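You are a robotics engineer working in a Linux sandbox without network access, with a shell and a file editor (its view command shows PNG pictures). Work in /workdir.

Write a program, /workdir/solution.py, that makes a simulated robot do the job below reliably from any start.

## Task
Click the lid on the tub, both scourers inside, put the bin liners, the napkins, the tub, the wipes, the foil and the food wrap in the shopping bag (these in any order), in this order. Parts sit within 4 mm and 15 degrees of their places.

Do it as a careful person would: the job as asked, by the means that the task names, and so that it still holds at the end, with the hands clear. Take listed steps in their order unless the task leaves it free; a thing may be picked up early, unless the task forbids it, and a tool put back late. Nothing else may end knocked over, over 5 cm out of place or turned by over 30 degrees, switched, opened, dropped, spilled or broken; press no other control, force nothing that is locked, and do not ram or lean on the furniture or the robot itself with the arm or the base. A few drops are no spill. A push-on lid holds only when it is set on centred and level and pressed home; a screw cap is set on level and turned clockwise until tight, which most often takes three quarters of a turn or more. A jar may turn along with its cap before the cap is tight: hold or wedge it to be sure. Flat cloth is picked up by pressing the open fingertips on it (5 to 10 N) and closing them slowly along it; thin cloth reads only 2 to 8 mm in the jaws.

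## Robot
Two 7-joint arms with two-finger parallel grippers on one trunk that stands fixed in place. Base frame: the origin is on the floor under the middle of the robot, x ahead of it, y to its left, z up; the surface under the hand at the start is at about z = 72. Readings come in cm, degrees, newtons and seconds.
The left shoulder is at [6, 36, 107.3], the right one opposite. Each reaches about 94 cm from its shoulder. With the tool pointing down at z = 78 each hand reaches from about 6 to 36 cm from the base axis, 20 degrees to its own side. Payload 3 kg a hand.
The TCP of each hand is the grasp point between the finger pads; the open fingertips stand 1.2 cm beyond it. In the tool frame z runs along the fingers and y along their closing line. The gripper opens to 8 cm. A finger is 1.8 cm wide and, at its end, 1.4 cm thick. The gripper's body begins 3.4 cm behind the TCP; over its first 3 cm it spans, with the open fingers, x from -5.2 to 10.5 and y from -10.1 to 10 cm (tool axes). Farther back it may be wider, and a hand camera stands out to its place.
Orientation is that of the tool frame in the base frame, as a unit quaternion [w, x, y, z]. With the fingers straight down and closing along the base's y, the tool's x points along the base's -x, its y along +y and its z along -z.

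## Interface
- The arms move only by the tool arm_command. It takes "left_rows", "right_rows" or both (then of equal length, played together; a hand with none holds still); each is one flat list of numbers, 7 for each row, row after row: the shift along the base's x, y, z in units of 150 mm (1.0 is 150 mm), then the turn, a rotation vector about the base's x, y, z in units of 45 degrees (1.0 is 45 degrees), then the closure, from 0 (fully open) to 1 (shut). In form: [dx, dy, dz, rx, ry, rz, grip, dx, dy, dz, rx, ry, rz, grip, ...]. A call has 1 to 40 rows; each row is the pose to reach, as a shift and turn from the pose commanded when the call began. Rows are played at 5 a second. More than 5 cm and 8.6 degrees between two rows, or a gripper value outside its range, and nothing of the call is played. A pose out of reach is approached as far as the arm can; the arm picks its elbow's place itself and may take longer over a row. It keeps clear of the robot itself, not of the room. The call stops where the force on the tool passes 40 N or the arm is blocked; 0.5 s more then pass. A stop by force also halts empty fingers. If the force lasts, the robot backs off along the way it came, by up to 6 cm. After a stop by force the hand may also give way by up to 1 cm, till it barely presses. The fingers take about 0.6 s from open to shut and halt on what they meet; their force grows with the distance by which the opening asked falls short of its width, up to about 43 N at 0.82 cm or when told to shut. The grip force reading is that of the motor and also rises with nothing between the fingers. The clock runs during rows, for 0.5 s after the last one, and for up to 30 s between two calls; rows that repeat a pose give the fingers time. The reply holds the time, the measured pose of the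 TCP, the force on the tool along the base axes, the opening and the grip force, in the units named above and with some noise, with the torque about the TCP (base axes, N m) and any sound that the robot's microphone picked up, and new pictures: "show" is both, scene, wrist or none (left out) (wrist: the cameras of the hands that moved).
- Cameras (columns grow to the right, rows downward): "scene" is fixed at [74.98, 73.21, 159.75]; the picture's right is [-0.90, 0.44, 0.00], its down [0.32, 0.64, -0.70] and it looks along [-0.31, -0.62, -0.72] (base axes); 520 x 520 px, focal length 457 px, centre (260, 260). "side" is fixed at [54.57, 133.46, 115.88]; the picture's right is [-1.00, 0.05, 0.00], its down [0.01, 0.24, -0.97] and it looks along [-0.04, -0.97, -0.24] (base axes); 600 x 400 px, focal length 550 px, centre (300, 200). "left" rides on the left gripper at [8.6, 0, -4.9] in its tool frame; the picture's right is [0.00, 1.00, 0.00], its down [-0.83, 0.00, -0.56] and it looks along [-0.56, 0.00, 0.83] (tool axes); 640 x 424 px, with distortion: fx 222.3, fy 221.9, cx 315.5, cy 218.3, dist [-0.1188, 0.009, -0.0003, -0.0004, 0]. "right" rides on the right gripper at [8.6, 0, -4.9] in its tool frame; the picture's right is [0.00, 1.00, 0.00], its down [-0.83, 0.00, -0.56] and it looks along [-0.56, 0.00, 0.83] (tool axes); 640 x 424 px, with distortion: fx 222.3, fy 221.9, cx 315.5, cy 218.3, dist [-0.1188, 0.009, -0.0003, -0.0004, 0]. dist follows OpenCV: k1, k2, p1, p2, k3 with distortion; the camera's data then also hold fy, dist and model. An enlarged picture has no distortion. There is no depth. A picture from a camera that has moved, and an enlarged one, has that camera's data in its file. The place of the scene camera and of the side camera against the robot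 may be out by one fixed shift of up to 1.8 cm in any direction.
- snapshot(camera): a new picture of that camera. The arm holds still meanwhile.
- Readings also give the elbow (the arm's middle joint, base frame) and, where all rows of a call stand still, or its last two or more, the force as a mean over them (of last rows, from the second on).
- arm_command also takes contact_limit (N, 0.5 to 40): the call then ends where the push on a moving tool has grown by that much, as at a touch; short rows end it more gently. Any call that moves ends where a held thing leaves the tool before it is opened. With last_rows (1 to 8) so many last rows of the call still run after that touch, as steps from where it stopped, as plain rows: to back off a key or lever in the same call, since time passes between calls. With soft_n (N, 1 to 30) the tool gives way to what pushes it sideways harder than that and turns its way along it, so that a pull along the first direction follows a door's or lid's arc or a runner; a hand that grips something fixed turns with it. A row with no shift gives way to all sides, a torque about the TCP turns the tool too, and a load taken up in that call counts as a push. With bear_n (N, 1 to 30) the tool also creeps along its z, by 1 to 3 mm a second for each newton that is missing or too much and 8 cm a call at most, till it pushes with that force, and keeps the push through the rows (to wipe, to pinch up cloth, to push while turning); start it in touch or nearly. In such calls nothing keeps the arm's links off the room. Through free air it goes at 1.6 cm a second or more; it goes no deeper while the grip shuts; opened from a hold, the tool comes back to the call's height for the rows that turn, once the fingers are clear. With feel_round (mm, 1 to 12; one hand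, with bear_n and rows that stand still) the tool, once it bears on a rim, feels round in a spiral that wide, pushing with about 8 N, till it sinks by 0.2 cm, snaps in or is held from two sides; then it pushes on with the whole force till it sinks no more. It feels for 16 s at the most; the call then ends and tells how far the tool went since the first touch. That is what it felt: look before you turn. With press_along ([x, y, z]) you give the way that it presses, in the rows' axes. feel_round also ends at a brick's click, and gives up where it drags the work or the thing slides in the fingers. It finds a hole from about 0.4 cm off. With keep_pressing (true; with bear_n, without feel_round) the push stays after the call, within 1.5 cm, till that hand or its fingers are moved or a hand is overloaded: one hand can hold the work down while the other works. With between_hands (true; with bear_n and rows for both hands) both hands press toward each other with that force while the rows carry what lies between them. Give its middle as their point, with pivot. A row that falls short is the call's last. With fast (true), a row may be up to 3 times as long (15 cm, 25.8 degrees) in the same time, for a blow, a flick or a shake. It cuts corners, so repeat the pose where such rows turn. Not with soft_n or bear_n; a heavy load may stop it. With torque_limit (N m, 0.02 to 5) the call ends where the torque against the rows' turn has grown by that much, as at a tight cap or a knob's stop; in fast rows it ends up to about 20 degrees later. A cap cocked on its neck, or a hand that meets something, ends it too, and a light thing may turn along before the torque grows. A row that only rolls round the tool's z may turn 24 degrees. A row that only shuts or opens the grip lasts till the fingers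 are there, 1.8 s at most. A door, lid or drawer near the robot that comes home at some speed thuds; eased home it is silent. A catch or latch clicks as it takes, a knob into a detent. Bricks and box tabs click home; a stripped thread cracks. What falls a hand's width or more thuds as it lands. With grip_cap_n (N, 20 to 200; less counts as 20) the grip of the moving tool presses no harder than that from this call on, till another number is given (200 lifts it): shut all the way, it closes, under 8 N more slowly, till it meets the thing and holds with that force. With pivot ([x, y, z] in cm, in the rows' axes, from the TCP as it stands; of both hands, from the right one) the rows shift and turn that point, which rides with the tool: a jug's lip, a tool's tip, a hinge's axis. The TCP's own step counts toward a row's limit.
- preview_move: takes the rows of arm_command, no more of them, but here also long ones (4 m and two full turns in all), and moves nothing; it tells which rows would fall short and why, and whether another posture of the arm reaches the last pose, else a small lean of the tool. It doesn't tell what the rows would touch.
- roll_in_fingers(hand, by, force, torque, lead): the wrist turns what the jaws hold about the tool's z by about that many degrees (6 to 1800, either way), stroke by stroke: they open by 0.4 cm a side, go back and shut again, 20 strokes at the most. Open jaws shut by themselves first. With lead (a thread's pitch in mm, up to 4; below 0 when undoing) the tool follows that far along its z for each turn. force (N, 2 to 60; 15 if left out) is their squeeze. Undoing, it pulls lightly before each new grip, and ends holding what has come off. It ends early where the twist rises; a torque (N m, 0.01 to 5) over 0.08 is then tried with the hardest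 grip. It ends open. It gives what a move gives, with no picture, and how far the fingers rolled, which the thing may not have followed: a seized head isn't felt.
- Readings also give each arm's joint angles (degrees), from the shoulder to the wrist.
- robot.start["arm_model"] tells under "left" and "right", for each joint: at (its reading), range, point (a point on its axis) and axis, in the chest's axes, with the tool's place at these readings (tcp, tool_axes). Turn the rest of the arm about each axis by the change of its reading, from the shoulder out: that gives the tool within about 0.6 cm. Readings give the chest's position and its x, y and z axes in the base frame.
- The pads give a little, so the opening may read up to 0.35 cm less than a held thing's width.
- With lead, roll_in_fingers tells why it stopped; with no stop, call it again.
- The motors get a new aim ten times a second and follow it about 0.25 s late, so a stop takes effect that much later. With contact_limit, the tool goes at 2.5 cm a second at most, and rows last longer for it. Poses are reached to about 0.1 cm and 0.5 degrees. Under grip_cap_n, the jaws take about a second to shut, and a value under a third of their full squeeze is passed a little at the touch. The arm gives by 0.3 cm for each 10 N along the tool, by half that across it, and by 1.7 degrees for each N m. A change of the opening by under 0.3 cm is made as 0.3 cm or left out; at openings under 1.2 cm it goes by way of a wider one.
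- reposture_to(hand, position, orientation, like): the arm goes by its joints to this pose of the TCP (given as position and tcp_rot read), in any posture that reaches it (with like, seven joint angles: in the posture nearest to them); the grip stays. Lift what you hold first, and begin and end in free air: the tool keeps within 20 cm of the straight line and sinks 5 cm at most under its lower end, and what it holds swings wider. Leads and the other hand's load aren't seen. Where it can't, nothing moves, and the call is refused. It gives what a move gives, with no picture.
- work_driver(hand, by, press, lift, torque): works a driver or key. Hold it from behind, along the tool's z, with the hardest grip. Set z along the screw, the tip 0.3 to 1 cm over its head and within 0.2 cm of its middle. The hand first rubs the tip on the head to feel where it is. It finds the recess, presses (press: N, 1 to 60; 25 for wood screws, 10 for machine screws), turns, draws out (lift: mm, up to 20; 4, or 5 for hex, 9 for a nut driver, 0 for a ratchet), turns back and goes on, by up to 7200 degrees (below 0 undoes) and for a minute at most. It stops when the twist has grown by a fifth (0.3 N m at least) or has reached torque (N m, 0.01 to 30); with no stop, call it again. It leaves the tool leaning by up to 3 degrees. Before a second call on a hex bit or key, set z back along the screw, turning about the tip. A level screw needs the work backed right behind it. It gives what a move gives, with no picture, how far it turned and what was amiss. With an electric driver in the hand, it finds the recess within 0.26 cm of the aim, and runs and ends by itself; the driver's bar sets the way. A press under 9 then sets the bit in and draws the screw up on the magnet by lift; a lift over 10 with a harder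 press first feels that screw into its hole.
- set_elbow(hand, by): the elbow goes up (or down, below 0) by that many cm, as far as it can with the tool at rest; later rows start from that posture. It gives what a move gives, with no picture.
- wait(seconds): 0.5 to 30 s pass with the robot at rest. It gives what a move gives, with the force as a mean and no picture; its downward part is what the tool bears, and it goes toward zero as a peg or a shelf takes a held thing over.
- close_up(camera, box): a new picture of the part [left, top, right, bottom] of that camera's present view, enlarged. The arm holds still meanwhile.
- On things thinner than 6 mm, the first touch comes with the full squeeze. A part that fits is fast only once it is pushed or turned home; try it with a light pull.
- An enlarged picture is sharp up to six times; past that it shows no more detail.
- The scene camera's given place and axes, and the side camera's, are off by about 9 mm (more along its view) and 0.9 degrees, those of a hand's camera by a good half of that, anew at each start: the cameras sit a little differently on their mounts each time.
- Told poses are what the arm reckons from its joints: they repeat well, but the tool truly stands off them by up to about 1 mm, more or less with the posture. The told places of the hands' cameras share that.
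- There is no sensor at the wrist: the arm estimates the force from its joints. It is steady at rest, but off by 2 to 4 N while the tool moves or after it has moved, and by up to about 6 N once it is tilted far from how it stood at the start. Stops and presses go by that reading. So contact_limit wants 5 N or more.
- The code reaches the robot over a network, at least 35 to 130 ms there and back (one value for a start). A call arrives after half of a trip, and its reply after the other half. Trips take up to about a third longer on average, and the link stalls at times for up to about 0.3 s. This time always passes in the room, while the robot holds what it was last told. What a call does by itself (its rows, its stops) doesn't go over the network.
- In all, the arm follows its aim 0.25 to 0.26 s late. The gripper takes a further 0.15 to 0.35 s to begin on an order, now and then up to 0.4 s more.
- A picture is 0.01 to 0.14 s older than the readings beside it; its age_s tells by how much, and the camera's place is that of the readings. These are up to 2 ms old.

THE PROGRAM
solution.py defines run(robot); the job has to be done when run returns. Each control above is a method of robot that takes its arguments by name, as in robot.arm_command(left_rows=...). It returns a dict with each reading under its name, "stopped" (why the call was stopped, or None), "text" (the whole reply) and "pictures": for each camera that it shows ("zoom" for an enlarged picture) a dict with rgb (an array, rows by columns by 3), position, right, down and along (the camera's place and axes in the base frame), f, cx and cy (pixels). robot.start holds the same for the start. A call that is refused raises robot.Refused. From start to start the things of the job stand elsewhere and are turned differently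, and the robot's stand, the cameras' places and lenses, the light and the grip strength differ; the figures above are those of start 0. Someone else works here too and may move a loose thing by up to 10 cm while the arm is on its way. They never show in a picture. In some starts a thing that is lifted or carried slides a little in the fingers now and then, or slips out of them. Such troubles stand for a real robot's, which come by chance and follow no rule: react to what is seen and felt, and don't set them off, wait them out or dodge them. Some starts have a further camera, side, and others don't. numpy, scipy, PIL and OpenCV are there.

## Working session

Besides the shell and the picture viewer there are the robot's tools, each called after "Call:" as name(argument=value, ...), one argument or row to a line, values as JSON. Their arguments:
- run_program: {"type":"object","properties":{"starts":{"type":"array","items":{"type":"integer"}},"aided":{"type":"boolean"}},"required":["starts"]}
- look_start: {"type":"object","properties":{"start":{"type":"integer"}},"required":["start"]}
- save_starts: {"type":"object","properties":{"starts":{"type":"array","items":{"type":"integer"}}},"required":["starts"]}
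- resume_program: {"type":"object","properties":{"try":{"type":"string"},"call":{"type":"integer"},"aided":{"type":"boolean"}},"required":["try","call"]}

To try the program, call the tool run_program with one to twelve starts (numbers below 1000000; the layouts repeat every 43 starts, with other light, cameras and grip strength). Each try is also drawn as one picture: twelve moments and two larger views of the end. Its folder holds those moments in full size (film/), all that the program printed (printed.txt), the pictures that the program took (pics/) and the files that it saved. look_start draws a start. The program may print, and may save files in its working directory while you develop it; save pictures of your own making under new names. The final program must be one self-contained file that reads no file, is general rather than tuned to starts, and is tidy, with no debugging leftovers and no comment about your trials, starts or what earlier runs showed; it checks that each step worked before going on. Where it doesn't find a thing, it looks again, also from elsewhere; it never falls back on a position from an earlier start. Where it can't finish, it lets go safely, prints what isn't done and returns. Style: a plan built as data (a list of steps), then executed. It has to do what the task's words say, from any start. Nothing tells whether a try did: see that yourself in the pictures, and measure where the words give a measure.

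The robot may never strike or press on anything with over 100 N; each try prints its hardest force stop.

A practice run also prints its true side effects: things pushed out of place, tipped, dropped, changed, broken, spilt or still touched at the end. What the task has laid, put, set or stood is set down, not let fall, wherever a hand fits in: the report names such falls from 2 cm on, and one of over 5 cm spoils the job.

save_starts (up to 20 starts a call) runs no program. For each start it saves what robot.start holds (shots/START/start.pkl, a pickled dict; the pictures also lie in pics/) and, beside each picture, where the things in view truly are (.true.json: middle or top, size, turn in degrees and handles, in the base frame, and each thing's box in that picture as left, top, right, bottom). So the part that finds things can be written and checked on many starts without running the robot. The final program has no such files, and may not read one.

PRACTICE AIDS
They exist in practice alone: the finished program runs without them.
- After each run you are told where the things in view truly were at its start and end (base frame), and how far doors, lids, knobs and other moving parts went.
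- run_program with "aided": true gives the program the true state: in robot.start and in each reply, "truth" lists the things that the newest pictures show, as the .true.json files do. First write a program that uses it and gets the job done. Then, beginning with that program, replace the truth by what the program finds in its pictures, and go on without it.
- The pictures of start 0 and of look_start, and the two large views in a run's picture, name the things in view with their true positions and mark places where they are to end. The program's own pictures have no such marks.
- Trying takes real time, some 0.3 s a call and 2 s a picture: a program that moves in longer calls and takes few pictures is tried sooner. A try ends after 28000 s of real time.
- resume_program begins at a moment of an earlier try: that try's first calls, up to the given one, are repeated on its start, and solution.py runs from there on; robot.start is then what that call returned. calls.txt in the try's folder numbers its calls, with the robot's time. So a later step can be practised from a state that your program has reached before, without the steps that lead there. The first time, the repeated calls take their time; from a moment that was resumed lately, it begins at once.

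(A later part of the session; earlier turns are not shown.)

```bash
cd /workdir; cat src/c_planner.py src/d_arms.py
```

```text
# --------------------------------------------------------------------------- planning

@dataclass(frozen=True)
class Grip:
    """How the hand sits on a level thing: along it, over its middle, and leaning."""
    along: float
    rise: float
    pitch: float
    tilt: float = 0.0       # how much further the hand leans once the thing is lifted

    def carrying(self, solid):
        """The grip on a level stand-in for the tilted thing, which reaches as low as its low end."""
        along, _, rise = about(1, self.tilt) @ vec(self.along, 0, self.rise)
        return Grip(along, rise + solid.size[0] / 2 * np.sin(np.radians(abs(self.tilt))), self.pitch + self.tilt)

    def offset(self, yaw, roll):
        return about(2, yaw) @ about(0, roll) @ vec(self.along, 0, self.rise)

    def pose(self, solid, yaw, roll=0.0):
        return Pose(solid.centre + self.offset(yaw, roll), yaw, self.pitch, roll)

    def held(self, solid, pose):
        """Where the solid is with the hand at that pose."""
        return replace(solid, centre=pose.at - self.offset(pose.yaw, pose.roll), yaw=pose.yaw)


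@dataclass(frozen=True, eq=False)
class Goal:
    """A place for a thing; `beside` names the things that it is meant to touch there."""
    solid: Solid
    cost: float = 0.0
    in_bag: bool = False
    beside: tuple = ()


@dataclass(frozen=True, eq=False)
class Way:
    """Four poses that lead from the travel height down to a thing or its place."""
    cost: float
    hand: str
    high: Pose
    hover: Pose
    near: Pose
    end: Pose
    opening: float
    grip: Grip = None
    goal: Goal = None

    @property
    def poses(self):
        return [self.high, self.hover, self.near, self.end]


PITCHES = (0, 15, -15, 28, -28, 40, 50)
ROLLS = (0, 10, -10, 20, -20, 29, -29)
SIDESTEPS = [vec(0, 0, 0)] + [8.0 * heading(angle) for angle in range(0, 360, 45)]


def tightness(clearance):
    return 4.0 * max(0.0, 1.2 - clearance) ** 2 if clearance > 0.05 else np.inf


def effort(hand, poses):
    strain = max(pose.strain(hand) for pose in poses)
    return 2.0 * strain ** 6 if strain < 1.0 else np.inf


def cheapest_first(rough, work_out):
    """Yield work_out(option) by rising cost, given (lower bound of the cost, option) pairs."""
    order = count()
    heap = sorted((cost, next(order), False, option) for cost, option in rough if cost < np.inf)
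    while heap:
        cost, _, done, option = heapq.heappop(heap)
        if done:
            yield cost, option
            continue
        extra, result = work_out(option)
        if extra < np.inf:
            heapq.heappush(heap, (cost + extra, next(order), True, result))


def between(start, end, spacing=3.5, angle=15.0):
    distance, turn = start.away_from(end)
    steps = int(np.ceil(max(distance / spacing, turn / angle, 1.0)))
    return [start.towards(end, (i + 1) / steps) for i in range(steps)]


class Planner:
    """Chooses hands, grips and ways that stay clear of everything the world knows of."""

    def __init__(self, world, arms):
        self.world, self.arms = world, arms

    def detour(self, hand, pose):
        distance, turn = self.arms.pose[hand].away_from(pose.wound(hand))
        return 0.004 * distance + 0.002 * turn

    def swept(self, hand, poses, opening, load=None):
        """Points of the hand, and of the (grip, solid) that it holds, at all the poses."""
        points = [part for pose in poses for part in (pose.body(hand), pose.fingers(opening))]
        if load:
            points += [load[0].held(load[1], pose).surface() for pose in poses]
        return np.vstack(points)

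    def brushing(self, points):
        """Cost of coming close to the handles, which give way."""
        depth = 0.0
        for handle in self.world.handles():
            level = handle.inner(points[(points[:, 2] > handle.bottom) & (points[:, 2] < handle.top + 3)])
            depth = (handle.size[:2] / 2 + 1.0 - np.abs(level[:, :2])).min(1).max(initial=depth)
        return 0.5 * depth + 0.1 * depth ** 2

    def way_down(self, hand, end, opening, obstacles, load=None):
        """The best way from the travel height to a pose near the table."""
        def work_out(option):
            step, unwind = option
            near = replace(end.raised(3.6), pitch=end.pitch + (load[0].tilt if load else 0.0))
            hover = replace(near, at=near.at + 3.6 * UP + step, yaw=near.yaw - unwind)
            high = hover.level_with(TRAVEL_Z)
            poses = [end, near] + between(near, hover) + between(hover, high)
            cost = effort(hand, poses)
            if cost < np.inf:
                points = self.swept(hand, poses[2:], opening, load)
                cost += tightness(gap(points, obstacles)) + self.brushing(
                    np.vstack([points, end.body(hand), near.body(hand)]))
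            return cost, (high, hover, near, end)

        twist = end.twist(hand)
        unwinds = (0.0, 20 * np.sign(twist)) if abs(twist) > 135 else (0.0,)
        rough = [(0.5 * step.any() + 0.04 * abs(unwind), (step, unwind)) for step in SIDESTEPS for unwind in unwinds]
        cost, poses = next(cheapest_first(rough, work_out), (np.inf, [end] * 4))
        return Way(cost, hand, *poses, opening)

    def way_on_table(self, hand, grip, solid, end, ignored):
        """The way to take a solid from the table or to set it down there."""
        obstacles = self.world.obstacles(*ignored)
        skew = 0.0 if solid.size[0] == solid.size[1] else np.radians(nearest_turn(end.yaw - solid.yaw, 0, 180))
        width = solid.size[1] / np.cos(skew) + 1.8 * np.tan(abs(skew))
        body, fingers = end.body(hand), end.fingers(width)
        over_table = (fingers[:, 2].min() - TABLE_Z - 0.12) / max(0.01, np.sin(np.radians(abs(end.roll))))
        slack = min(1.3, (MAX_OPENING - width) / 2, gap(fingers, obstacles) / 2 + 0.1, over_table)
        clearance = min(gap(body, obstacles), gap(body, [solid]) + 0.4, body[:, 2].min() - TABLE_Z)
        cost = tightness(clearance) + tightness(slack + 0.15)
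        if cost == np.inf or slack < 0.25:
            return Way(np.inf, hand, *[end] * 4, width)
        way = self.way_down(hand, end, width + 2 * slack, obstacles, (grip, solid))
        return replace(way, cost=way.cost + cost, grip=grip)

    def way_in_bag(self, hand, grip, solid, end):
        """The way to set a solid down in the bag: in through the middle, then aside."""
        opening = solid.size[1] + 0.7
        contents = self.world.contents()
        body, fingers = end.body(hand), end.fingers(opening)
        outline = np.vstack([body, fingers, solid.surface()])
        clearance = min(self.world.room_in_bag(outline), gap(body, contents + [solid]) + 0.2,
                        gap(fingers, contents) + 0.4, body[:, 2].min() - TABLE_Z - BAG_FLOOR)
        if clearance < 0.05:
            return Way(np.inf, hand, *[end] * 4, opening)
        inward = (self.world.bag.centre - solid.centre) * [1, 1, 0]
        step = max((inward * part for part in (0.0, 0.15, 0.3)),
                   key=lambda step: self.world.room_in_bag(outline + step))
        clear_of = max([solid.bottom] + [other.top for other in contents])
        near = end.shifted(UP * max(2.0, clear_of + 0.8 - solid.bottom))
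        hover = near.shifted(step + UP)
        high = hover.level_with(TRAVEL_Z)
        cost = tightness(clearance) + effort(hand, [high, hover, end])
        return Way(cost, hand, high, hover, near, end, opening, grip)

    def ways_to_put(self, name, hand, grip, goals):
        """Ways to set down the thing as it is held, the best first."""
        def work_out(option):
            goal, flip, roll = option
            end = grip.pose(goal.solid, goal.solid.yaw + flip, roll).wound(hand)
            if end.strain(hand) > 1.0:
                return np.inf, None
            if goal.in_bag:
                way = self.way_in_bag(hand, grip, goal.solid, end)
            else:
                way = self.way_on_table(hand, grip, goal.solid, end, (name,) + goal.beside)
            return way.cost + self.detour(hand, end), replace(way, goal=goal)

        rough = [(goal.cost + 0.01 * abs(roll), (goal, flip, roll))
                 for goal, flip in product(goals, (0, 180))
                 for roll in (ROLLS if goal.solid.roll and goal.in_bag else (0,))]
        return (replace(way, cost=cost) for cost, way in cheapest_first(rough, work_out))

    def ways_to_take(self, name, solid, goals=None, like=None):
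        """Ways to take the thing, with the cost of going on to a goal; `like` keeps to a grip."""
        @lru_cache(maxsize=None)
        def onward(hand, grip):
            return next(self.ways_to_put(name, hand, grip.carrying(solid), goals), None)

        def work_out(option):
            hand, grip, yaw, roll, skew = option
            end = replace(grip.pose(solid, yaw, roll), yaw=yaw + skew).wound(hand)
            if end.strain(hand) > 1.0:
                return np.inf, None
            take = self.way_on_table(hand, grip, solid, end, (name,))
            cost = take.cost + self.detour(hand, end)
            if goals is None or cost == np.inf:
                return cost, take
            put = onward(hand, grip)
            return (cost + put.cost if put else np.inf), take

        kind, is_round = KINDS[name], name in SCOURERS
        yaws = range(0, 360, 30) if is_round else (solid.yaw, solid.yaw + 180)
        spare = max(solid.size[0] / 2 - 2.45, 0)
        shifts = [side * s for s in (1.2, 3.0, 5.0) if s <= spare for side in (1, -1)] + [0.0]
        styles = list(product(shifts, PITCHES, (0,) if is_round else (0, 24, -24), (0.0,)))
        if kind.tilt:
            styles = [(0.0, 0, 0, kind.tilt), (0.0, 0, 0, -kind.tilt)]
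        rough = []
        for hand, (shift, pitch, skew, tilt) in product(SHOULDERS, styles):
            grip = Grip(shift, solid.size[2] / 2 - kind.depth + 0.3 * bool(skew), pitch, tilt)
            if like and (hand, grip) != (like.hand, like.grip):
                continue
            for yaw, roll in product(yaws, ROLLS if solid.roll else (0,)):
                cost = 0.04 * abs(pitch) + 0.03 * abs(roll) + 0.3 * abs(shift) + 0.15 * abs(skew)
                rough.append((cost + 0.3 * (hand != self.arms.working), (hand, grip, yaw, roll, skew)))
        return cheapest_first(rough, work_out)

    def first_followable(self, ways, lead=()):
        """The first way that the arm can really follow; ways like a refused one are passed over."""
        refused = []
        for way in islice(ways, 60):
            if any(way.hand == other.hand and way.end.is_near(other.end, 8.0, 15.0) for other in refused):
                continue
            if self.arms.can_follow(way.hand, [*lead, *way.poses]):
                return way
            refused.append(way)
            if len(refused) == 6:
                break
        return None

    def transfer(self, name, goals, limit=np.inf, like=None):
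        """The best way to take the thing such that it can go on to a goal, or None."""
        solid = self.world.loose[name]
        for cost, take in islice(self.ways_to_take(name, solid, goals, like), 12):
            if cost > (like.cost + 1.5 if like else limit):
                break
            if self.arms.can_follow(take.hand, take.poses) and self.first_followable(
                    self.ways_to_put(name, take.hand, take.grip.carrying(solid), goals), take.poses + [take.high]):
                return replace(take, cost=cost)
        return self.transfer(name, goals, limit) if like else None

    def placement(self, name, hand, grip, goals):
        return self.first_followable(self.ways_to_put(name, hand, grip, goals))

    def ways_straight_down(self, name, solid, hands, depth):
        """Upright ways onto the middle of the solid, the best first."""
        grip = Grip(0.0, solid.size[2] / 2 - depth, 0.0)
        ends = [(hand, grip.pose(solid, solid.yaw + flip).wound(hand)) for hand in hands for flip in (0, 180)]
        ways = [self.way_on_table(hand, grip, solid, end, (name,)) for hand, end in ends if end.strain(hand) < 1]
        return sorted((way for way in ways if way.cost < np.inf),
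                      key=lambda way: way.cost + self.detour(way.hand, way.end))

    def bag_goals(self, name, anywhere=False):
        """Steady places in the bag near the thing's slot."""
        solid, (x, y, yaw, height) = KINDS[name].at(0, 0, 0), SLOTS[name]
        xs, ys, turns = (0, 0.8, -0.8), (0, 0.8, -0.8), (0, 7, -7)
        places = [(x + dx, y + dy, yaw + turn) for dx, dy, turn in product(xs, ys, turns)]
        if anywhere:
            places = product(np.arange(-4.5, 5, 1.5), np.arange(-9, 9.1, 1.5), range(0, 180, 15))
        goals = []
        for u, v, angle in places:
            there = self.world.from_bag(replace(solid, centre=vec(u, v, 0), yaw=angle))
            clearance = self.world.room_in_bag(there.surface(50.0))
            if clearance < 0.2:
                continue
            there, margin = self.world.rested_in_bag(there)
            over = max(0.0, there.bottom - TABLE_Z - BAG_FLOOR - height)
            off = np.hypot(u - x, v - y) + 0.1 * abs(nearest_turn(angle, yaw, 180) - yaw)
            cost = min(1.2 * off, 3.0) + over + tightness(margin / 1.6)
            if cost < np.inf and there.top < self.world.bag.top - 1:
                goals.append(Goal(there, cost, in_bag=True))
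        return sorted(goals, key=lambda goal: goal.cost)[:60]

    def is_handy(self, name, solid, hand):
        """Whether that hand can come straight down on the solid with room to spare."""
        return any(way.cost < 1.5 and way.end.strain(hand) < 0.8
                   for way in self.ways_straight_down(name, solid, [hand], KINDS[name].depth))

    def free_spots(self, name, solid, hands):
        """Places on the table, near where the solid is, that are handy for one of the hands."""
        def work_out(there):
            free = (self.world.on_table(there, 2.5)
                    and gap(there.surface(), self.world.obstacles(name)) > 2.5
                    and any(self.is_handy(name, there, hand) for hand in hands))
            return (0.0 if free else np.inf), there

        table = self.world.table
        xs, ys = (np.arange(-half + 6, half - 5, 4.0) for half in table.size[:2] / 2)
        rough = []
        for x, y, yaw in product(xs, ys, range(0, 180, 30)):
            there = replace(solid, centre=table.outer([x, y, solid.size[2] / 2]), yaw=yaw)
            rough.append((0.04 * np.linalg.norm((there.centre - solid.centre)[:2]), there))
        return [Goal(there, cost) for cost, there in islice(cheapest_first(rough, work_out), 80)]

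    def shove(self, name):
        """A way down behind the thing, or into the tub's pockets, and a push that frees it."""
        solid = self.world.loose[name]
        firm = self.world.others(name) + self.world.furniture()
        yielding = [replace(self.world.bag, size=self.world.bag.size - 3.0)]

        def work_out(option):
            hand, end, push = option
            body = end.body(hand)
            points = np.vstack([body, end.fingers(opening)])
            if body[:, 2].min() < TABLE_Z + 0.4 or gap(points, firm + yielding) < 0.1:
                return np.inf, None
            way = self.way_down(hand, end, opening, firm + yielding)
            cost = way.cost + 2.0 * max(0.0, 0.5 - gap(points, [self.world.bag]))
            cost += effort(hand, [end.shifted(push)])
            cost += tightness(gap(np.vstack([points + push, points + push + 6 * UP]), firm[-2:] + yielding))
            if cost == np.inf or not self.world.on_table(solid.shifted(push), 1.0):
                return np.inf, None
            return cost + onward(tuple(push)), (way, push)

        @lru_cache(maxsize=None)
        def onward(push):
            there = solid.shifted(push)
            crowding = max(0.0, 0.5 - gap(there.surface(1.5), self.world.others(name)))
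            return 2.0 * crowding + next(self.ways_to_take(name, there), (np.inf,))[0]

        hollow = name == 'tub' and not self.world.seated
        opening = 3.4 if hollow else min(4.8, solid.size[0] - 3.0)
        rough = []
        for hand, side, flip, lean, length in product(SHOULDERS, (90, -90), (0, 180), (0, 15, 25, 35),
                                                      (4.0, 6.0, 8.5)):
            direction = heading(solid.yaw + side)
            behind = solid.size[1] / 2 + 1.2 - 0.022 * lean - 0.3 * solid.roll
            height = solid.size[2] * 0.85 if solid.roll else max(2.3, solid.size[2] * 0.6)
            if hollow:
                behind, height = -0.022 * lean, 2.0
            at = solid.centre - behind * direction + UP * (height - solid.size[2] / 2)
            end = Pose(at, solid.yaw + side + flip, -lean if flip else lean).wound(hand)
            if end.strain(hand) < 1.0:
                rough.append((0.02 * lean + 0.15 * length, (hand, end, length * direction)))
        for _, (way, push) in islice(cheapest_first(rough, work_out), 8):
            if self.arms.can_follow(way.hand, way.poses + [way.end.shifted(push)]):
                return way, push
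        return None

    def handle_arc(self):
        """A hand and the poses that swing the near handle from over the opening to outside."""
        arc = [(14.5, 100, 0), (14.5, 85.4, 0), (10, 93, 0.1), (4, 97.5, 0.3), (-2, 98, 0.5), (-7, 95, 0.75),
               (-10, 91, 1), (-11, 88, 1), (-9, 102, 1)]
        bag = self.world.bag
        rough = []
        for hand, side, pitch, turned in product(SHOULDERS, (1, -1), (0, 20, -20), (False, True)):
            first = Pose(bag.centre, bag.yaw + 90 * side, pitch, 20 * side).wound(hand)
            last = replace(first, roll=0)
            if turned:
                last = replace(last, yaw=first.yaw - 90 * side, pitch=45)
            poses = [replace(first.towards(last, t),
                             at=bag.outer([x - bag.size[0] / 2, 0, z - bag.centre[2]]))
                     for x, z, t in arc]
            cost = effort(hand, poses) + 0.1 * abs(pitch) + turned + self.detour(hand, poses[0])
            rough.append((cost, (hand, poses)))
        options = cheapest_first(rough, lambda option: (0.0 if self.arms.can_follow(*option) else np.inf,
                                                        option))
        return next(options, (None, None))[1]

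    def viewpoint(self, target, height, slant, avoid):
        """A hand and a pose that look down at the target, away from earlier camera places."""
        rough = []
        for hand, back, yaw in product(SHOULDERS, (0.15, 0.3, 0.45, 0.6), range(0, 360, 30)):
            camera = vec(target[0], target[1], TABLE_Z + height) - back * height * heading(yaw)
            pose = Pose(camera - about(2, yaw) @ FINGERS_DOWN @ CAMERA_AT, yaw).wound(hand)
            cost = effort(hand, [pose]) + 4 * abs(back - slant) + 2 * self.detour(hand, pose)
            cost += 0.3 * (hand != self.arms.working)
            cost += sum(0.15 * max(0.0, 20.0 - np.linalg.norm(camera - other)) for other in avoid)
            rough.append((cost, (hand, pose, camera)))

        def work_out(option):
            hand, pose, camera = option
            cost = 0.0
            if self.world.table:
                cost += tightness(gap(pose.body(hand), self.world.furniture()) - 2.0)
            if self.world.bag and self.world.bag.distance(target) > 0:
                sight = camera + np.linspace(0, 0.9, 30)[:, None] * (target - camera)
                cost += 1.5 * max(0.0, 2.0 - gap(sight, [self.world.bag]))
                cost += 0.4 * max(0.0, 2.0 - gap(sight, self.world.handles()))
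            return cost, (hand, pose)

        options = (option for _, option in islice(cheapest_first(rough, work_out), 8))
        return next(((hand, pose) for hand, pose in options if self.arms.can_follow(hand, [pose])), None)

    def is_clear(self, hand, start, end, load):
        """Whether the hand may go straight from one pose to the other."""
        poses = between(start, end)
        points = self.swept(hand, poses, self.arms.width(hand), load and (load.grip, load.solid))
        return (effort(hand, poses) < np.inf and gap(points, self.world.obstacles()) > 1.0
                and gap(points, self.world.handles()) > 0.5)


# --------------------------------------------------------------------------- moving

GRIP_FORCE = 20
TOUCH_FORCE = 8
HOLDING_FORCE = 1.2
PARKED = {'left': Pose(vec(32, 48, 134), 0.0), 'right': Pose(vec(32, -48, 134), 0.0)}


class Arms:
    """Turns poses into rows and keeps the latest readings."""

    def __init__(self, robot):
        self.robot = robot
        self.closure = dict.fromkeys(SHOULDERS, 0.0)
        self.working = None     # the hand in use
        self.way = None         # the way that it has come down
        self.pose = {}
        self.sounds = []
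        self.read(robot.start)

    def read(self, reply):
        self.reply = reply
        for line in reply['text'].splitlines():
            if line.startswith('heard'):
                self.sounds += re.findall('snap|pop', line)
        for hand in SHOULDERS:
            w, x, y, z = reply[hand + '_tcp_rot']
            turn = Rotation.from_quat([x, y, z, w]) * Rotation.from_matrix(FINGERS_DOWN.T)
            yaw, roll, pitch = turn.as_euler('ZXY', degrees=True)
            self.pose[hand] = Pose(vec(*reply[hand + '_position']), yaw, pitch, roll).wound(hand)

    def width(self, hand):
        return self.reply[hand + '_grip_width']

    def holds(self, hand):
        return self.reply[hand + '_finger_force'] > HOLDING_FORCE and self.width(hand) > 3.0

    def rows(self, hand, poses):
        start = self.pose[hand]
        rows, last = [], np.zeros(3)
        for pose in poses:
            turn = Rotation.from_matrix(pose.axes @ start.axes.T).as_rotvec(degrees=True)
            if np.linalg.norm(turn - last) > 180:
                turn -= 360 * unit(turn)
            rows += [*(pose.at - start.at) / 15, *turn / 45, self.closure[hand]]
            last = turn
        return {hand + '_rows': [float(value) for value in rows]}

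    def can_follow(self, hand, poses):
        """Whether that arm can go through the poses; the other is parked if it is in the way."""
        path, last = [], self.pose[hand]
        for pose in poses:
            path += between(last, pose, np.inf, 70.0)
            last = pose
        try:
            verdict = self.robot.preview_move(**self.rows(hand, path))['text']
        except self.robot.Refused:
            return False
        if 'other arm' in verdict and hand != self.working:
            self.use(hand)
            return self.can_follow(hand, poses)
        return 'fall short' not in verdict

    def play(self, hand, poses, **options):
        """Play one row for each pose; returns why the arm stopped early, or None."""
        while poses:
            reach = [abs(pose.yaw - self.pose[hand].yaw) < 150 for pose in poses[:40]] + [False]
            batch = max(1, reach.index(False))
            self.read(self.robot.arm_command(**self.rows(hand, poses[:batch]), **options))
            stopped = self.reply['stopped']
            if stopped and 'left the tool' in stopped and self.holds(hand):
                batch = 1 + np.argmin([sum(pose.away_from(self.pose[hand])) for pose in poses[:batch]])
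                poses.insert(batch, poses[batch - 1])
            elif stopped:
                return stopped
            poses = poses[batch:]
        return None

    def move(self, hand, *poses, step=4.5, **options):
        """Go through the poses, easing into each; returns why the arm stopped early, or None."""
        path, last = [], self.pose[hand]
        for pose in poses:
            distance, turn = last.away_from(pose)
            needed = max(distance / step, turn / 7.0)
            if distance < 0.03 and turn < 0.2:
                continue
            for rows in count(1):
                pace = np.minimum(1.0, 0.5 * np.minimum(np.arange(rows) + 1, rows - np.arange(rows)))
                if pace.sum() >= needed:
                    break
            path += [last.towards(pose, t) for t in pace.cumsum() / pace.sum()]
            last = pose
        return self.play(hand, path, **options)

    def go(self, hand, *poses, step=4.5):
        """Move through free air."""
        stopped = self.move(hand, *poses, step=step)
        if stopped:
            raise Setback(f'the {hand} hand stopped: {stopped}')

    def feel(self, hand, pose, step=0.35, force=TOUCH_FORCE):
        """Move slowly till the pose or a touch; returns how far short of the pose the hand is."""
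        self.move(hand, pose, step=step, contact_limit=force)
        return self.pose[hand].away_from(pose)[0]

    def open(self, hand, opening):
        closure = float(np.clip(1 - opening / MAX_OPENING, 0, 1))
        if abs(closure - self.closure[hand]) > 0.02:
            self.closure[hand] = closure
            self.play(hand, [self.pose[hand]] * 2, grip_cap_n=GRIP_FORCE)

    def shut(self, hand):
        self.closure[hand] = 1.0
        self.play(hand, [self.pose[hand]] * 4, grip_cap_n=GRIP_FORCE)
        return self.width(hand)

    def clasp(self, hand, kind):
        """Close on a thing, only so far on one that gives; returns whether it is held."""
        if kind.squeeze is None:
            return abs(self.shut(hand) - kind.size[1] + 0.2) < 0.8
        self.open(hand, min(self.width(hand), kind.size[1] + 0.5))
        self.open(hand, kind.size[1] - kind.squeeze)
        return self.holds(hand)

    def leave(self):
        """Bring the working hand back up to the travel height, the way it came down."""
        hand = self.working
        if hand and self.pose[hand].at[2] < TRAVEL_Z - 1:
            pose = self.pose[hand]
            ahead = self.way.poses[-2::-1] if self.way else [pose.level_with(TRAVEL_Z)]
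            self.go(hand, *[p for p in ahead if p.at[2] > pose.at[2] + 0.2], step=3.5)
        self.way = None

    def use(self, hand):
        """Make way for that hand by parking the other."""
        if hand != self.working:
            self.leave()
            other = 'left' if hand == 'right' else 'right'
            self.go(other, PARKED[other])
            self.working = hand

    def travel(self, hand, pose):
        self.use(hand)
        self.leave()
        self.go(hand, pose)
```

```bash
cd /workdir; cat src/e_eyes.py
```

```text
# --------------------------------------------------------------------------- seeing

# Hue, its tolerance and the least saturation of each product colour.
COLOURS = {'blue': (219, 14, 0.3), 'pale blue': (222, 22, 0.09), 'amber': (46, 7, 0.35), 'yellow': (56, 9, 0.25),
           'lime': (92, 22, 0.25), 'green': (146, 22, 0.16), 'teal': (192, 16, 0.13)}
CAMERA_AXIS = unit(vec(-0.56, 0.0, 0.83))
STRONG_MATCH, GOOD_MATCH, POOR_MATCH = 0.78, 0.58, 0.4
SHAPE_SLACK = 0.3       # how far a real outline may stray from its model


def ramp(values, low, high):
    return np.clip((values - low) / (high - low), 0, 1)


def camera_roll(degrees):
    return Rotation.from_rotvec(degrees * CAMERA_AXIS, degrees=True).as_matrix()


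class View:
    """One picture of a hand camera: its geometry, and maps of the cues that tell things apart.

    The mounting is how the camera sits off its told place: a shift in the tool's frame, and a roll.
    """

    def __init__(self, picture, pose, mounting=(0.0, 0.0, 0.0, 0.0)):
        self.pose = pose
        turn = pose.axes @ camera_roll(mounting[3]) @ pose.axes.T
        self.eye = picture['position'] + pose.axes @ mounting[:3]
        self.axes = np.array([picture['right'], picture['down'], picture['along']]) @ turn.T
        self.lens = np.array([[picture['f'], 0, picture['cx']], [0, picture['fy'], picture['cy']], [0, 0, 1]])
        self.distortion = np.asarray(picture['dist'], float)
        rgb = cv2.GaussianBlur(picture['rgb'].astype(np.float32), (0, 0), 0.8) + 4
        sample = rgb[:2 * len(rgb) // 3:4, ::4].reshape(-1, 3)
        sample = sample[sample.sum(1) >= np.percentile(sample.sum(1), 40)]
        cast = np.median(sample / sample.mean(1, keepdims=True), axis=0)
        self.rgb = rgb / (cast * np.median(sample.mean(1)))
        self.hsv = cv2.cvtColor(self.rgb, cv2.COLOR_RGB2HSV)
        self.light = np.log(self.rgb.mean(2))
        self.cues = {'dark': -self.light, **dict.fromkeys(('light', 'edge', 'crease'), 3 * self.light)}

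    def cue(self, name):
        if name not in self.cues:
            hue, saturation = self.hsv[..., 0], self.hsv[..., 1]
            if name == 'black':
                cue = ramp(-self.light, 0.5, 1.3) * (1 - ramp(saturation, 0.15, 0.3))
            elif name == 'steel':
                grain = np.abs(self.light - cv2.GaussianBlur(self.light, (0, 0), 2.0))
                grain = cv2.morphologyEx(grain, cv2.MORPH_CLOSE, np.ones((3, 3)))
                cue = ramp(cv2.medianBlur(grain, 5), 0.02, 0.08) * (1 - ramp(saturation, 0.15, 0.3))
            else:
                middle, tolerance, least = COLOURS[name]
                off = np.abs(nearest_turn(hue - middle, 0))
                cue = (1 - ramp(off, 0.6 * tolerance, 1.4 * tolerance)) * ramp(saturation, 0.4 * least, 1.6 * least)
            self.cues[name] = cue.astype(np.float32)
        return self.cues[name]

    def project(self, points):
        ahead = (points - self.eye) @ self.axes.T
        flat = ahead[:, :2] / np.maximum(ahead[:, 2:], 0.1)
        spread = (flat ** 2).sum(1, keepdims=True)
        flat = flat * (1 + self.distortion[0] * spread + self.distortion[1] * spread ** 2)
        return flat * self.lens.diagonal()[:2] + self.lens[:2, 2]

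    def on_level(self, pixels, z):
        """Where the rays through the pixels meet that height; far off for those that do not."""
        flat = cv2.undistortPoints(np.reshape(pixels, (-1, 1, 2)).astype(float), self.lens, self.distortion)[:, 0]
        rays = np.column_stack([flat, np.ones(len(flat))]) @ self.axes
        return self.eye + rays * (z - self.eye[2]) / np.minimum(rays[:, 2:], -0.01)

    def in_frame(self, pixels):
        return ((pixels > 3) & (pixels < np.subtract(self.light.shape[::-1], 4))).all(1)

    def outline(self, corners, number):
        """Points along the outline of a convex shape as this camera sees it, and their tangents."""
        rays = corners - self.eye
        ahead = unit((rays / np.linalg.norm(rays, axis=1, keepdims=True)).mean(0))
        right = unit(np.cross(self.axes[1], ahead))
        flat = rays @ np.transpose([right, np.cross(ahead, right)]) / np.maximum(rays @ ahead, 0.01)[:, None]
        ring = corners[cv2.convexHull(flat.astype(np.float32), returnPoints=False)[:, 0]]
        sides = np.roll(ring, -1, axis=0) - ring
        lengths = np.linalg.norm(sides, axis=1)
        along = (np.arange(number) + 0.5) * lengths.sum() / number
        side = np.searchsorted(lengths.cumsum(), along)
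        tangents = sides[side] / lengths[side, None]
        return ring[side] + tangents * (along - (lengths.cumsum() - lengths)[side])[:, None], tangents

    def steps(self, cue, pixels, normals, offsets):
        """How well the cue steps down going outwards, at half-pixel offsets along each normal."""
        def beside(by):
            probes = pixels[:, None] + (offsets + by)[:, None] * normals[:, None]
            return cv2.remap(self.cue(cue), probes.astype(np.float32), None, cv2.INTER_LINEAR,
                             borderMode=cv2.BORDER_REPLICATE)

        step = beside(-1.5) - beside(1.5)
        if cue == 'crease':
            step = np.minimum(beside(-3.5), beside(3.5) + 0.1) - beside(0.0)
        step = np.abs(step) if cue == 'edge' else np.maximum(step, 0)
        return 1.3 * step / (step + 0.35)


@dataclass
class Match:
    values: np.ndarray = None
    score: float = 0.0      # how much of the outlines in sight the picture bears out
    weakest: float = 0.0    # the score of the part that fits worst
    seen: float = 0.0       # how much is in sight of the part that is most hidden
    solid: Solid = None

    @property
    def merit(self):
        return (self.score + self.weakest) / 2 * min(1.0, 0.55 + 0.55 * self.seen)

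    @property
    def is_sure(self):
        return self.merit > GOOD_MATCH and self.solid.doubt < UNCHECKED

    def supersedes(self, known):
        """Whether it places the thing about as well as was known, or shows that it has moved."""
        solid = self.solid
        turn = np.radians(abs(nearest_turn(solid.yaw - known.yaw, 0, 180))) * (solid.size[0] - solid.size[1])
        moved = np.linalg.norm(solid.centre - known.centre) + turn / 2
        return self.is_sure and (solid.doubt < 1.5 * known.doubt or moved > 2 * (solid.doubt + known.doubt))


@lru_cache(maxsize=None)
def lattice(dimensions):
    return np.array(sorted(product(range(-4, 5), repeat=dimensions), key=np.linalg.norm), float)


def match(view, parts, place, values, spans, in_sight, rounds=4):
    """Search ever more finely for the values that lay the parts' outlines on the picture.

    Each part is a cue and the corners of a convex shape; place(values) gives their turn and shift.
    """
    values, strides, found = np.array(values, float), np.array(spans, float) / 4, None
    start, trials = values, lattice(len(values))
    for _ in range(rounds):
        turn, shift = place(values)
        points, tangents = (np.vstack(rows) for rows in zip(*(view.outline(corners @ turn.T + shift, 60)
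                                                              for _, corners in parts)))
        pixels = view.project(points)
        shown = view.in_frame(pixels) & in_sight(points)
        if shown.mean() < 0.15:
            return Match(values)
        points, pixels, part = points[shown], pixels[shown], np.flatnonzero(shown) // 60
        normals = (view.project(points + 0.01 * tangents[shown]) - pixels) @ [[0, -1], [1, 0]]
        normals /= np.linalg.norm(normals, axis=1, keepdims=True) + 1e-9
        own = (points - shift) @ turn
        moves = np.array([5 * ((view.project(own @ moved.T + to) - pixels) * normals).sum(1)
                          for moved, to in map(place, values + np.diag(strides) / 5)])
        reach = int(min(8 * np.abs(moves).sum(0).max() + 2, 200))
        offsets = np.arange(-reach, reach + 1) / 2
        steps = np.vstack([view.steps(parts[i][0], pixels[part == i], normals[part == i], offsets)
                           for i in np.unique(part)])
        slack = max(1.5 * np.linalg.norm(moves, axis=0).mean(),
                    SHAPE_SLACK * view.lens[0, 0] / np.linalg.norm(points - view.eye, axis=1).mean())
        hill = -(np.arange(-int(2 * slack), int(2 * slack) + 1)[None] / (2 * slack)) ** 2
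        steps = ndimage.grey_dilation(steps, structure=0.8 * hill, mode='nearest')
        index = np.clip(np.rint(2 * trials @ moves).astype(int) + reach, 0, 2 * reach)
        support = steps[np.arange(len(steps)), index]
        tried = values + trials * strides
        best = (support.mean(1) - 0.01 * (((tried - start) / spans) ** 2).sum(1)).argmax()
        values, support = tried[best], support[best]
        scores = [support[part == i].mean() for i in np.unique(part) if (part == i).sum() >= 12]
        found = Match(values, support.mean(), min(scores, default=0.0), shown.reshape(-1, 60).mean(1).min())
        strides = strides / 2.6
    return found


def slab(length, width, heights, radius=0.0, shift=0.0):
    """Corners of a block with rounded upright edges."""
    arc = [radius * (heading(angle)[:2] - 1) + [length / 2, width / 2] for angle in (0, 30, 60, 90)]
    return np.unique([(shift + a * x, b * y, z) for x, y in arc for a in (1, -1) for b in (1, -1) for z in heights], axis=0)


def drum(start, end, radius):
    return np.array([(x, *(radius * heading(angle)[:2])) for x in (start, end) for angle in range(0, 360, 15)])


def ball(radius, height):
    return np.vstack([drum(z, z, np.sqrt(radius ** 2 - z ** 2))[::2, ::-1] for z in np.linspace(-height, height, 9) / 2])


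TUB = np.vstack([slab(10.6, 5.6, (-1.05, 0.45), 0.8), slab(10.1, 5.2, (1.05,), 0.8)])
SCOURER = [('steel', ball(2.25, 3.4)), ('edge', ball(1.9, 3.4))]
LINERS = np.vstack([drum(-4.2, 4.2, 2.2), drum(-3.9, 3.9, 2.5)])
NAPKINS = slab(10.7, 5.3, (-1.9, 1.9), 0.3)
# The outlines by which each thing is known, about its middle; the first is the one searched for.
LOOKS = {
    'tub': [('blue', TUB)],
    'lid': [('amber', slab(4.9, 2.2, (1.45,)))],
    'closed tub': [('amber', slab(4.9, 2.2, (2.2,))), ('pale blue', TUB - 1.15 * UP)],
    'first scourer': SCOURER,
    'second scourer': SCOURER,
    'bin liners': [('black', LINERS), ('edge', LINERS)],
    'napkins': [('teal', NAPKINS), ('edge', NAPKINS)],
    'wipes': [('lime', np.vstack([slab(12.5, 5.7, (0.0,)), slab(8.8, 5.0, (-1.4, 1.4))]))],
    'foil': [('green', slab(4.9, 4.0, (2.1,), shift=8.25)), ('edge', slab(21.4, 4.2, (2.1,)))],
    'food wrap': [('yellow', drum(3.0, 10.3, 2.1)), ('edge', drum(-10.3, 10.3, 2.1))],
}
BAG_LOOK = [('light', slab(19.9, 30.1, (-8.9,))), ('crease', slab(20.6, 30.8, (-8.9,)))]
HANDLE_LOOK = [('light', np.array([(-2.3 + 7.1 * x, 7.2 * y, 7.9 - 3.0 * x)
                                   for x, y, _ in map(heading, range(-90, 91, 15))]))]
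TABLE_LOOK = [('light', slab(*TABLE.size[:2], (0.0,)))]
PADS = [('dark', np.array(list(product((0.87,), side * vec(4.0, 4.9), (-0.5, 0.94))))) for side in (1, -1)]


def best_of(matches):
    return max(matches, key=lambda found: found.merit, default=Match())


class Sight:
    """What one picture shows of the world."""

    def __init__(self, view, world, opening, load):
        self.view, self.world = view, world
        self.hand = [Solid(vec(0, 0, -7.0), 0.0, vec(4.4, 20.4, 7.2))]
        self.hand += [Solid(vec(0, side * (opening / 2 + out), z), 0.0, vec(2.2, width, height))
                      for side in (1, -1) for out, width, z, height in ((0.7, 1.8, 0.1, 2.6), (1.8, 2.0, -2.3, 2.6))]
        self.held = [replace(load.grip.held(load.solid, view.pose), size=load.solid.size + 0.8)] if load else []

    def past_hand(self, points):
        pose = self.view.pose
        eye, points = ((part - pose.at) @ pose.axes for part in (self.view.eye, points))
        return ~np.any([box.hides(eye, points) for box in self.hand], axis=0)

    def past_bag(self, points):
        bag, eye = self.world.bag, self.view.eye
        if bag is None:
            return True
        at_rim = points + (eye - points) * ((bag.top - points[:, 2]) / (eye[2] - points[:, 2]))[:, None]
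        through_top = (np.abs(bag.inner(at_rim)[:, :2]) < bag.size[:2] / 2 - 0.7).all(1) & (eye[2] > bag.top)
        return np.where(bag.distance(points) < 0.2, through_top, ~bag.hides(eye, points, 0.3))

    def past_things(self, *ignored):
        """A test of which points nothing hides, but for the things named."""
        world = self.world
        solids = self.held + [solid for solid in world.others(*ignored) if solid.doubt < LOST]
        solids += [world.from_bag(solid) for name, solid in world.packed.items() if name not in ignored]

        def in_sight(points):
            shown = self.past_hand(points) & ('bag' in ignored or self.past_bag(points))
            for solid in solids:
                shown &= ~solid.hides(self.view.eye, points, -0.2)
            return shown
        return in_sight

    def fit(self, parts, solid, span, in_sight, rounds=4, turn=10.0, pivot=0.0):
        """Shift and turn a level solid, about a point along it, till its outlines match."""
        def place(values):
            return about(2, values[2]), vec(*values[:2], solid.centre[2]) - pivot * heading(values[2])

        found = match(self.view, parts, place, [*solid.outer([pivot, 0, 0])[:2], solid.yaw], (span, span, turn),
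                      in_sight, rounds)
        centre = place(found.values)[1]
        away = self.view.eye - centre
        doubt = (0.05 + 0.006 * (away @ away) / max(away[2], 1.0)) / max(found.seen, 0.1) ** 2
        found.solid = replace(solid, centre=centre, yaw=found.values[2], doubt=doubt)
        return found

    def best_fit(self, parts, guesses, span, in_sight, turn=10.0, pivot=0.0):
        rough = sorted((self.fit(parts, guess, span, in_sight, 1, turn, pivot) for guess in guesses),
                       key=lambda found: -found.merit)
        return best_of(self.fit(parts, found.solid, span / 2, in_sight, 4, turn, pivot) for found in rough[:4])

    def table(self):
        guesses = [TABLE.at(x, y, 0.0) for x in range(40, 91, 10) for y in range(-40, 41, 10)]
        return self.best_fit(TABLE_LOOK, guesses, 6.0, self.past_hand, turn=4.0)

    def bag(self):
        """Match the bag's floor, which shows from above the opening and keeps its shape."""
        known, eye, in_sight = self.world.bag, self.view.eye, self.past_things('bag')
        if eye[2] < TRAVEL_Z or known and (np.abs(known.inner(eye)[:2]) > known.size[:2] / 2 + 4).any():
            return Match()
        found = self.fit(BAG_LOOK, known, 1.5, in_sight, turn=3.0) if known else Match()
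        if found.merit < GOOD_MATCH:
            guesses = [BAG.at(*eye[:2] + (x, y), self.world.table.yaw + turn)
                       for x, y, turn in product(range(-12, 13, 4), range(-16, 17, 4), (0, 14, -14))]
            found = self.best_fit(BAG_LOOK, guesses, 2.6, in_sight, turn=8.0)
        if found.merit < GOOD_MATCH + 0.06:
            return Match()
        from_high = eye[2] > found.solid.top + 20 and found.seen > 0.85
        return replace(found, solid=replace(found.solid, doubt=0.3 if from_high else 0.9))

    def handle(self):
        """Match the bow of the near handle as it droops over the opening."""
        bag = self.world.bag
        return self.fit(HANDLE_LOOK, bag, 1.2, lambda points: bag.inner(points)[:, 0] > -0.8, 2, 4.0)

    def clear_view(self, name):
        return self.past_things(name, *['tub'] * (name in SCOURERS))

    def would_show(self, name, solid):
        """Whether the thing could not be missed, were it there."""
        eye, points = self.view.eye, solid.surface()
        shown = self.view.in_frame(self.view.project(points)) & self.clear_view(name)(points)
        for handle in self.world.handles():
            shown &= ~handle.hides(eye, points) | (handle.distance(eye) < 0)
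        away = eye - solid.centre
        return shown.mean() > 0.8 and away @ away < 65 * away[2]

    def track(self, name, solid, span=1.5):
        """Match the thing near where it should be."""
        flips = (0, 180) if LOOKS[name][0][1][:, 0].mean() > 1 else (0,)
        return best_of(self.fit(LOOKS[name], replace(solid, yaw=solid.yaw + flip), span, self.clear_view(name))
                       for flip in flips)

    def search(self, name, bottom, is_possible):
        """Match the thing, lying at that height, wherever its colour shows."""
        cue, corners = LOOKS[name][0]
        pivot, kind, in_sight = corners[:, 0].mean(), KINDS[name], self.clear_view(name)
        mask = cv2.morphologyEx((self.view.cue(cue) > 0.5).astype(np.uint8), cv2.MORPH_OPEN, np.ones((3, 3)))
        pixels = 2 * np.argwhere(mask[::2, ::2])[:, ::-1]
        if len(pixels) < 4:
            return Match()
        spots = self.view.on_level(pixels, bottom + kind.size[2] / 2 + corners[:, 2].mean())
        spots = spots[(self.world.table.distance(spots * [1, 1, 0] + TABLE_Z * UP) < 0.5) & in_sight(spots)]
        _, cell, counts = np.unique(spots[:, :2] // 3.0, axis=0, return_inverse=True, return_counts=True)
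        yaws = (0,) if name in SCOURERS else range(0, 360 if pivot > 1 else 180, 20)
        shifts = (0.0, -2.8, 2.8) if name == 'bin liners' else (pivot,)
        guesses = []
        for index in np.argsort(-counts)[:24 if name in SCOURERS else 12]:
            middle = spots[cell.ravel() == index].mean(0)
            guesses += [kind.at(*(middle - shift * heading(yaw))[:2], yaw, bottom) for yaw, shift in product(yaws, shifts)]
        found = self.best_fit(LOOKS[name], filter(is_possible, guesses), 2.4, in_sight, 12.0, pivot)
        return found if found.solid and is_possible(found.solid) else Match()


class Eyes:
    """Keeps the world up to date from the hand cameras' pictures."""

    def __init__(self, robot, world, arms):
        self.robot, self.world, self.arms = robot, world, arms
        self.mountings = {hand: [] for hand in SHOULDERS}

    def calibrate(self, hand, picture):
        """Find how the camera sits on its mount from where the open finger pads show."""
        view = View(picture, self.arms.pose[hand])

        def place(mounting):
            back, axes = camera_roll(-mounting[3]), view.pose.axes
            return axes @ back, view.pose.at + axes @ (CAMERA_AT - back @ (CAMERA_AT + mounting[:3]))

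        found = best_of(match(view, PADS, place, (x, y, 0, 0), (0.7, 0.7, 1.3, 1.2), lambda points: True, 5)
                        for x, y in product((-0.8, 0, 0.8), repeat=2))
        if found.score > 0.72:
            self.mountings[hand].append(found.values)

    def observe(self, hand, load=None, picture=None):
        """Take a picture with that hand and learn from it; returns where the camera was."""
        world, opening = self.world, self.arms.width(hand)
        picture = picture or self.robot.snapshot(camera=hand)['pictures'][hand]
        if opening > MAX_OPENING - 0.1 and len(self.mountings[hand]) < 5:
            self.calibrate(hand, picture)
        view = View(picture, self.arms.pose[hand], np.median(self.mountings[hand] or [np.zeros(4)], axis=0))
        sight = Sight(view, world, opening, load)
        if world.table is None:
            found = sight.table()
            world.table = found.solid if found.merit > GOOD_MATCH else None
        if world.table:
            self.update_bag(sight)
        if world.bag:
            names = [name for name in world.unbagged() if not (load and name == load.name)]
            for name in names:
                if name not in SCOURERS:
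                    self.update_loose(sight, name)
            if 'closed tub' in names and not world.knows('closed tub'):
                self.check_for_bare_tub(sight)
            self.update_scourers(sight, [name for name in SCOURERS if not (load and name == load.name)])
            for name in list(world.packed):
                self.update_packed(sight, name)
        return view.eye

    def update_bag(self, sight):
        world, found = self.world, sight.bag()
        if found.is_sure and (world.bag is None or found.supersedes(world.bag)):
            world.bag = found.solid
            if not world.packed:
                world.handle_out = sight.handle().score < 0.35

    def has_room(self, name, solid):
        """Whether the thing could lie there on the table, beside all that is known."""
        world, axis = self.world, solid.outer(np.outer((-0.5, 0, 0.5), (solid.size[0] - solid.size[1], 0, 0)))
        others = [other for other in world.others(name) if other.doubt < LOST] + [world.bag]
        return world.on_table(solid, -2.0) and all(other.distance(axis).min() > 0.8 for other in others)

    def search_table(self, sight, name):
        def is_on_tub(solid):
            return world.loose['tub'].distance(solid.centre) < 2.0 and all(
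                world.pocket(end).distance(solid.centre) > 1.0 for end in world.seated.values())

        world = self.world
        found = sight.search(name, TABLE_Z, lambda solid: self.has_room(name, solid))
        if name in SCOURERS and world.knows('tub') and not world.knows(name) and not found.is_sure:
            found = sight.search(name, world.loose['tub'].top - 0.5, is_on_tub)
        return found

    def search_bag(self, sight, name):
        def is_inside(solid):
            return self.world.room_in_bag(solid.surface(50.0)) > -1.5

        if self.world.bag.distance(sight.view.eye * [1, 1, 0] + TABLE_Z * UP) > 2:
            return Match()
        layers = {round(solid.top) for solid in self.world.contents()} | {TABLE_Z + BAG_FLOOR}
        return best_of(sight.search(name, bottom, is_inside) for bottom in layers)

    def update_loose(self, sight, name):
        world = self.world
        known = world.loose[name] if world.knows(name) else None
        found = sight.track(name, known) if known else Match()
        if found.merit < STRONG_MATCH and (not known or np.linalg.norm(sight.view.eye - known.centre) < 60):
            elsewhere = self.search_table(sight, name)
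            if elsewhere.is_sure and elsewhere.merit > found.merit + 0.05 and (
                    not known or np.linalg.norm(elsewhere.solid.centre - known.centre) < 12):
                found = elsewhere
        if found.is_sure and (not known or found.supersedes(known)):
            yaw = nearest_turn(found.solid.yaw, known.yaw if known else 0, 180)
            world.loose[name] = replace(found.solid, yaw=yaw)
        elif known and found.merit < POOR_MATCH and sight.would_show(name, known):
            world.loose[name] = replace(known, doubt=LOST)
        elif not known and name in SLOTS and name in world.loose:
            found = self.search_bag(sight, name)
            if found.is_sure:
                del world.loose[name]
                world.pack(name, found.solid)

    def check_for_bare_tub(self, sight):
        found = self.search_table(sight, 'tub')
        if found.is_sure and found.merit > STRONG_MATCH:
            self.world.uncover()
            self.world.loose['tub'] = found.solid
            self.update_loose(sight, 'lid')

    def update_scourers(self, sight, names):
        """Note which pockets of the open tub are filled, and follow the scourers that are in none."""
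        world = self.world
        for end in (1, -1) if world.knows('tub') else ():
            pocket = world.pocket(end)
            found = sight.track(SCOURERS[0], pocket, 1.2)
            doubt, off = found.solid.doubt, np.linalg.norm(found.solid.centre - pocket.centre)
            sitter = next((name for name in world.seated if world.seated[name] == end), None)
            missing = [name for name in names if name in world.loose
                       and (not world.knows(name) or pocket.distance(world.loose[name].centre) < 0)]
            if sitter and doubt < 0.25 and (found.merit < 0.47 or found.merit > 0.7 and off > 1.0):
                del world.seated[sitter]
                world.lose(sitter, pocket)
            elif missing and not sitter and doubt < 0.3 and found.merit > 0.5 and off < 0.4 + 2 * doubt:
                del world.loose[missing[0]]
                world.seated[missing[0]] = end
        for name in names:
            if world.knows(name) and world.loose[name].bottom < TABLE_Z + 1 and not self.has_room(name, world.loose[name]):
                world.lose(name, world.loose[name])
            if name not in world.seated:
                self.update_loose(sight, name)

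    def update_packed(self, sight, name):
        world = self.world
        known = world.from_bag(world.packed[name])
        found = sight.track(name, known, 2.0)
        if not found.is_sure and known.doubt >= UNCHECKED:
            found = self.search_bag(sight, name)
        if found.is_sure and found.supersedes(known):
            world.pack(name, found.solid)
```

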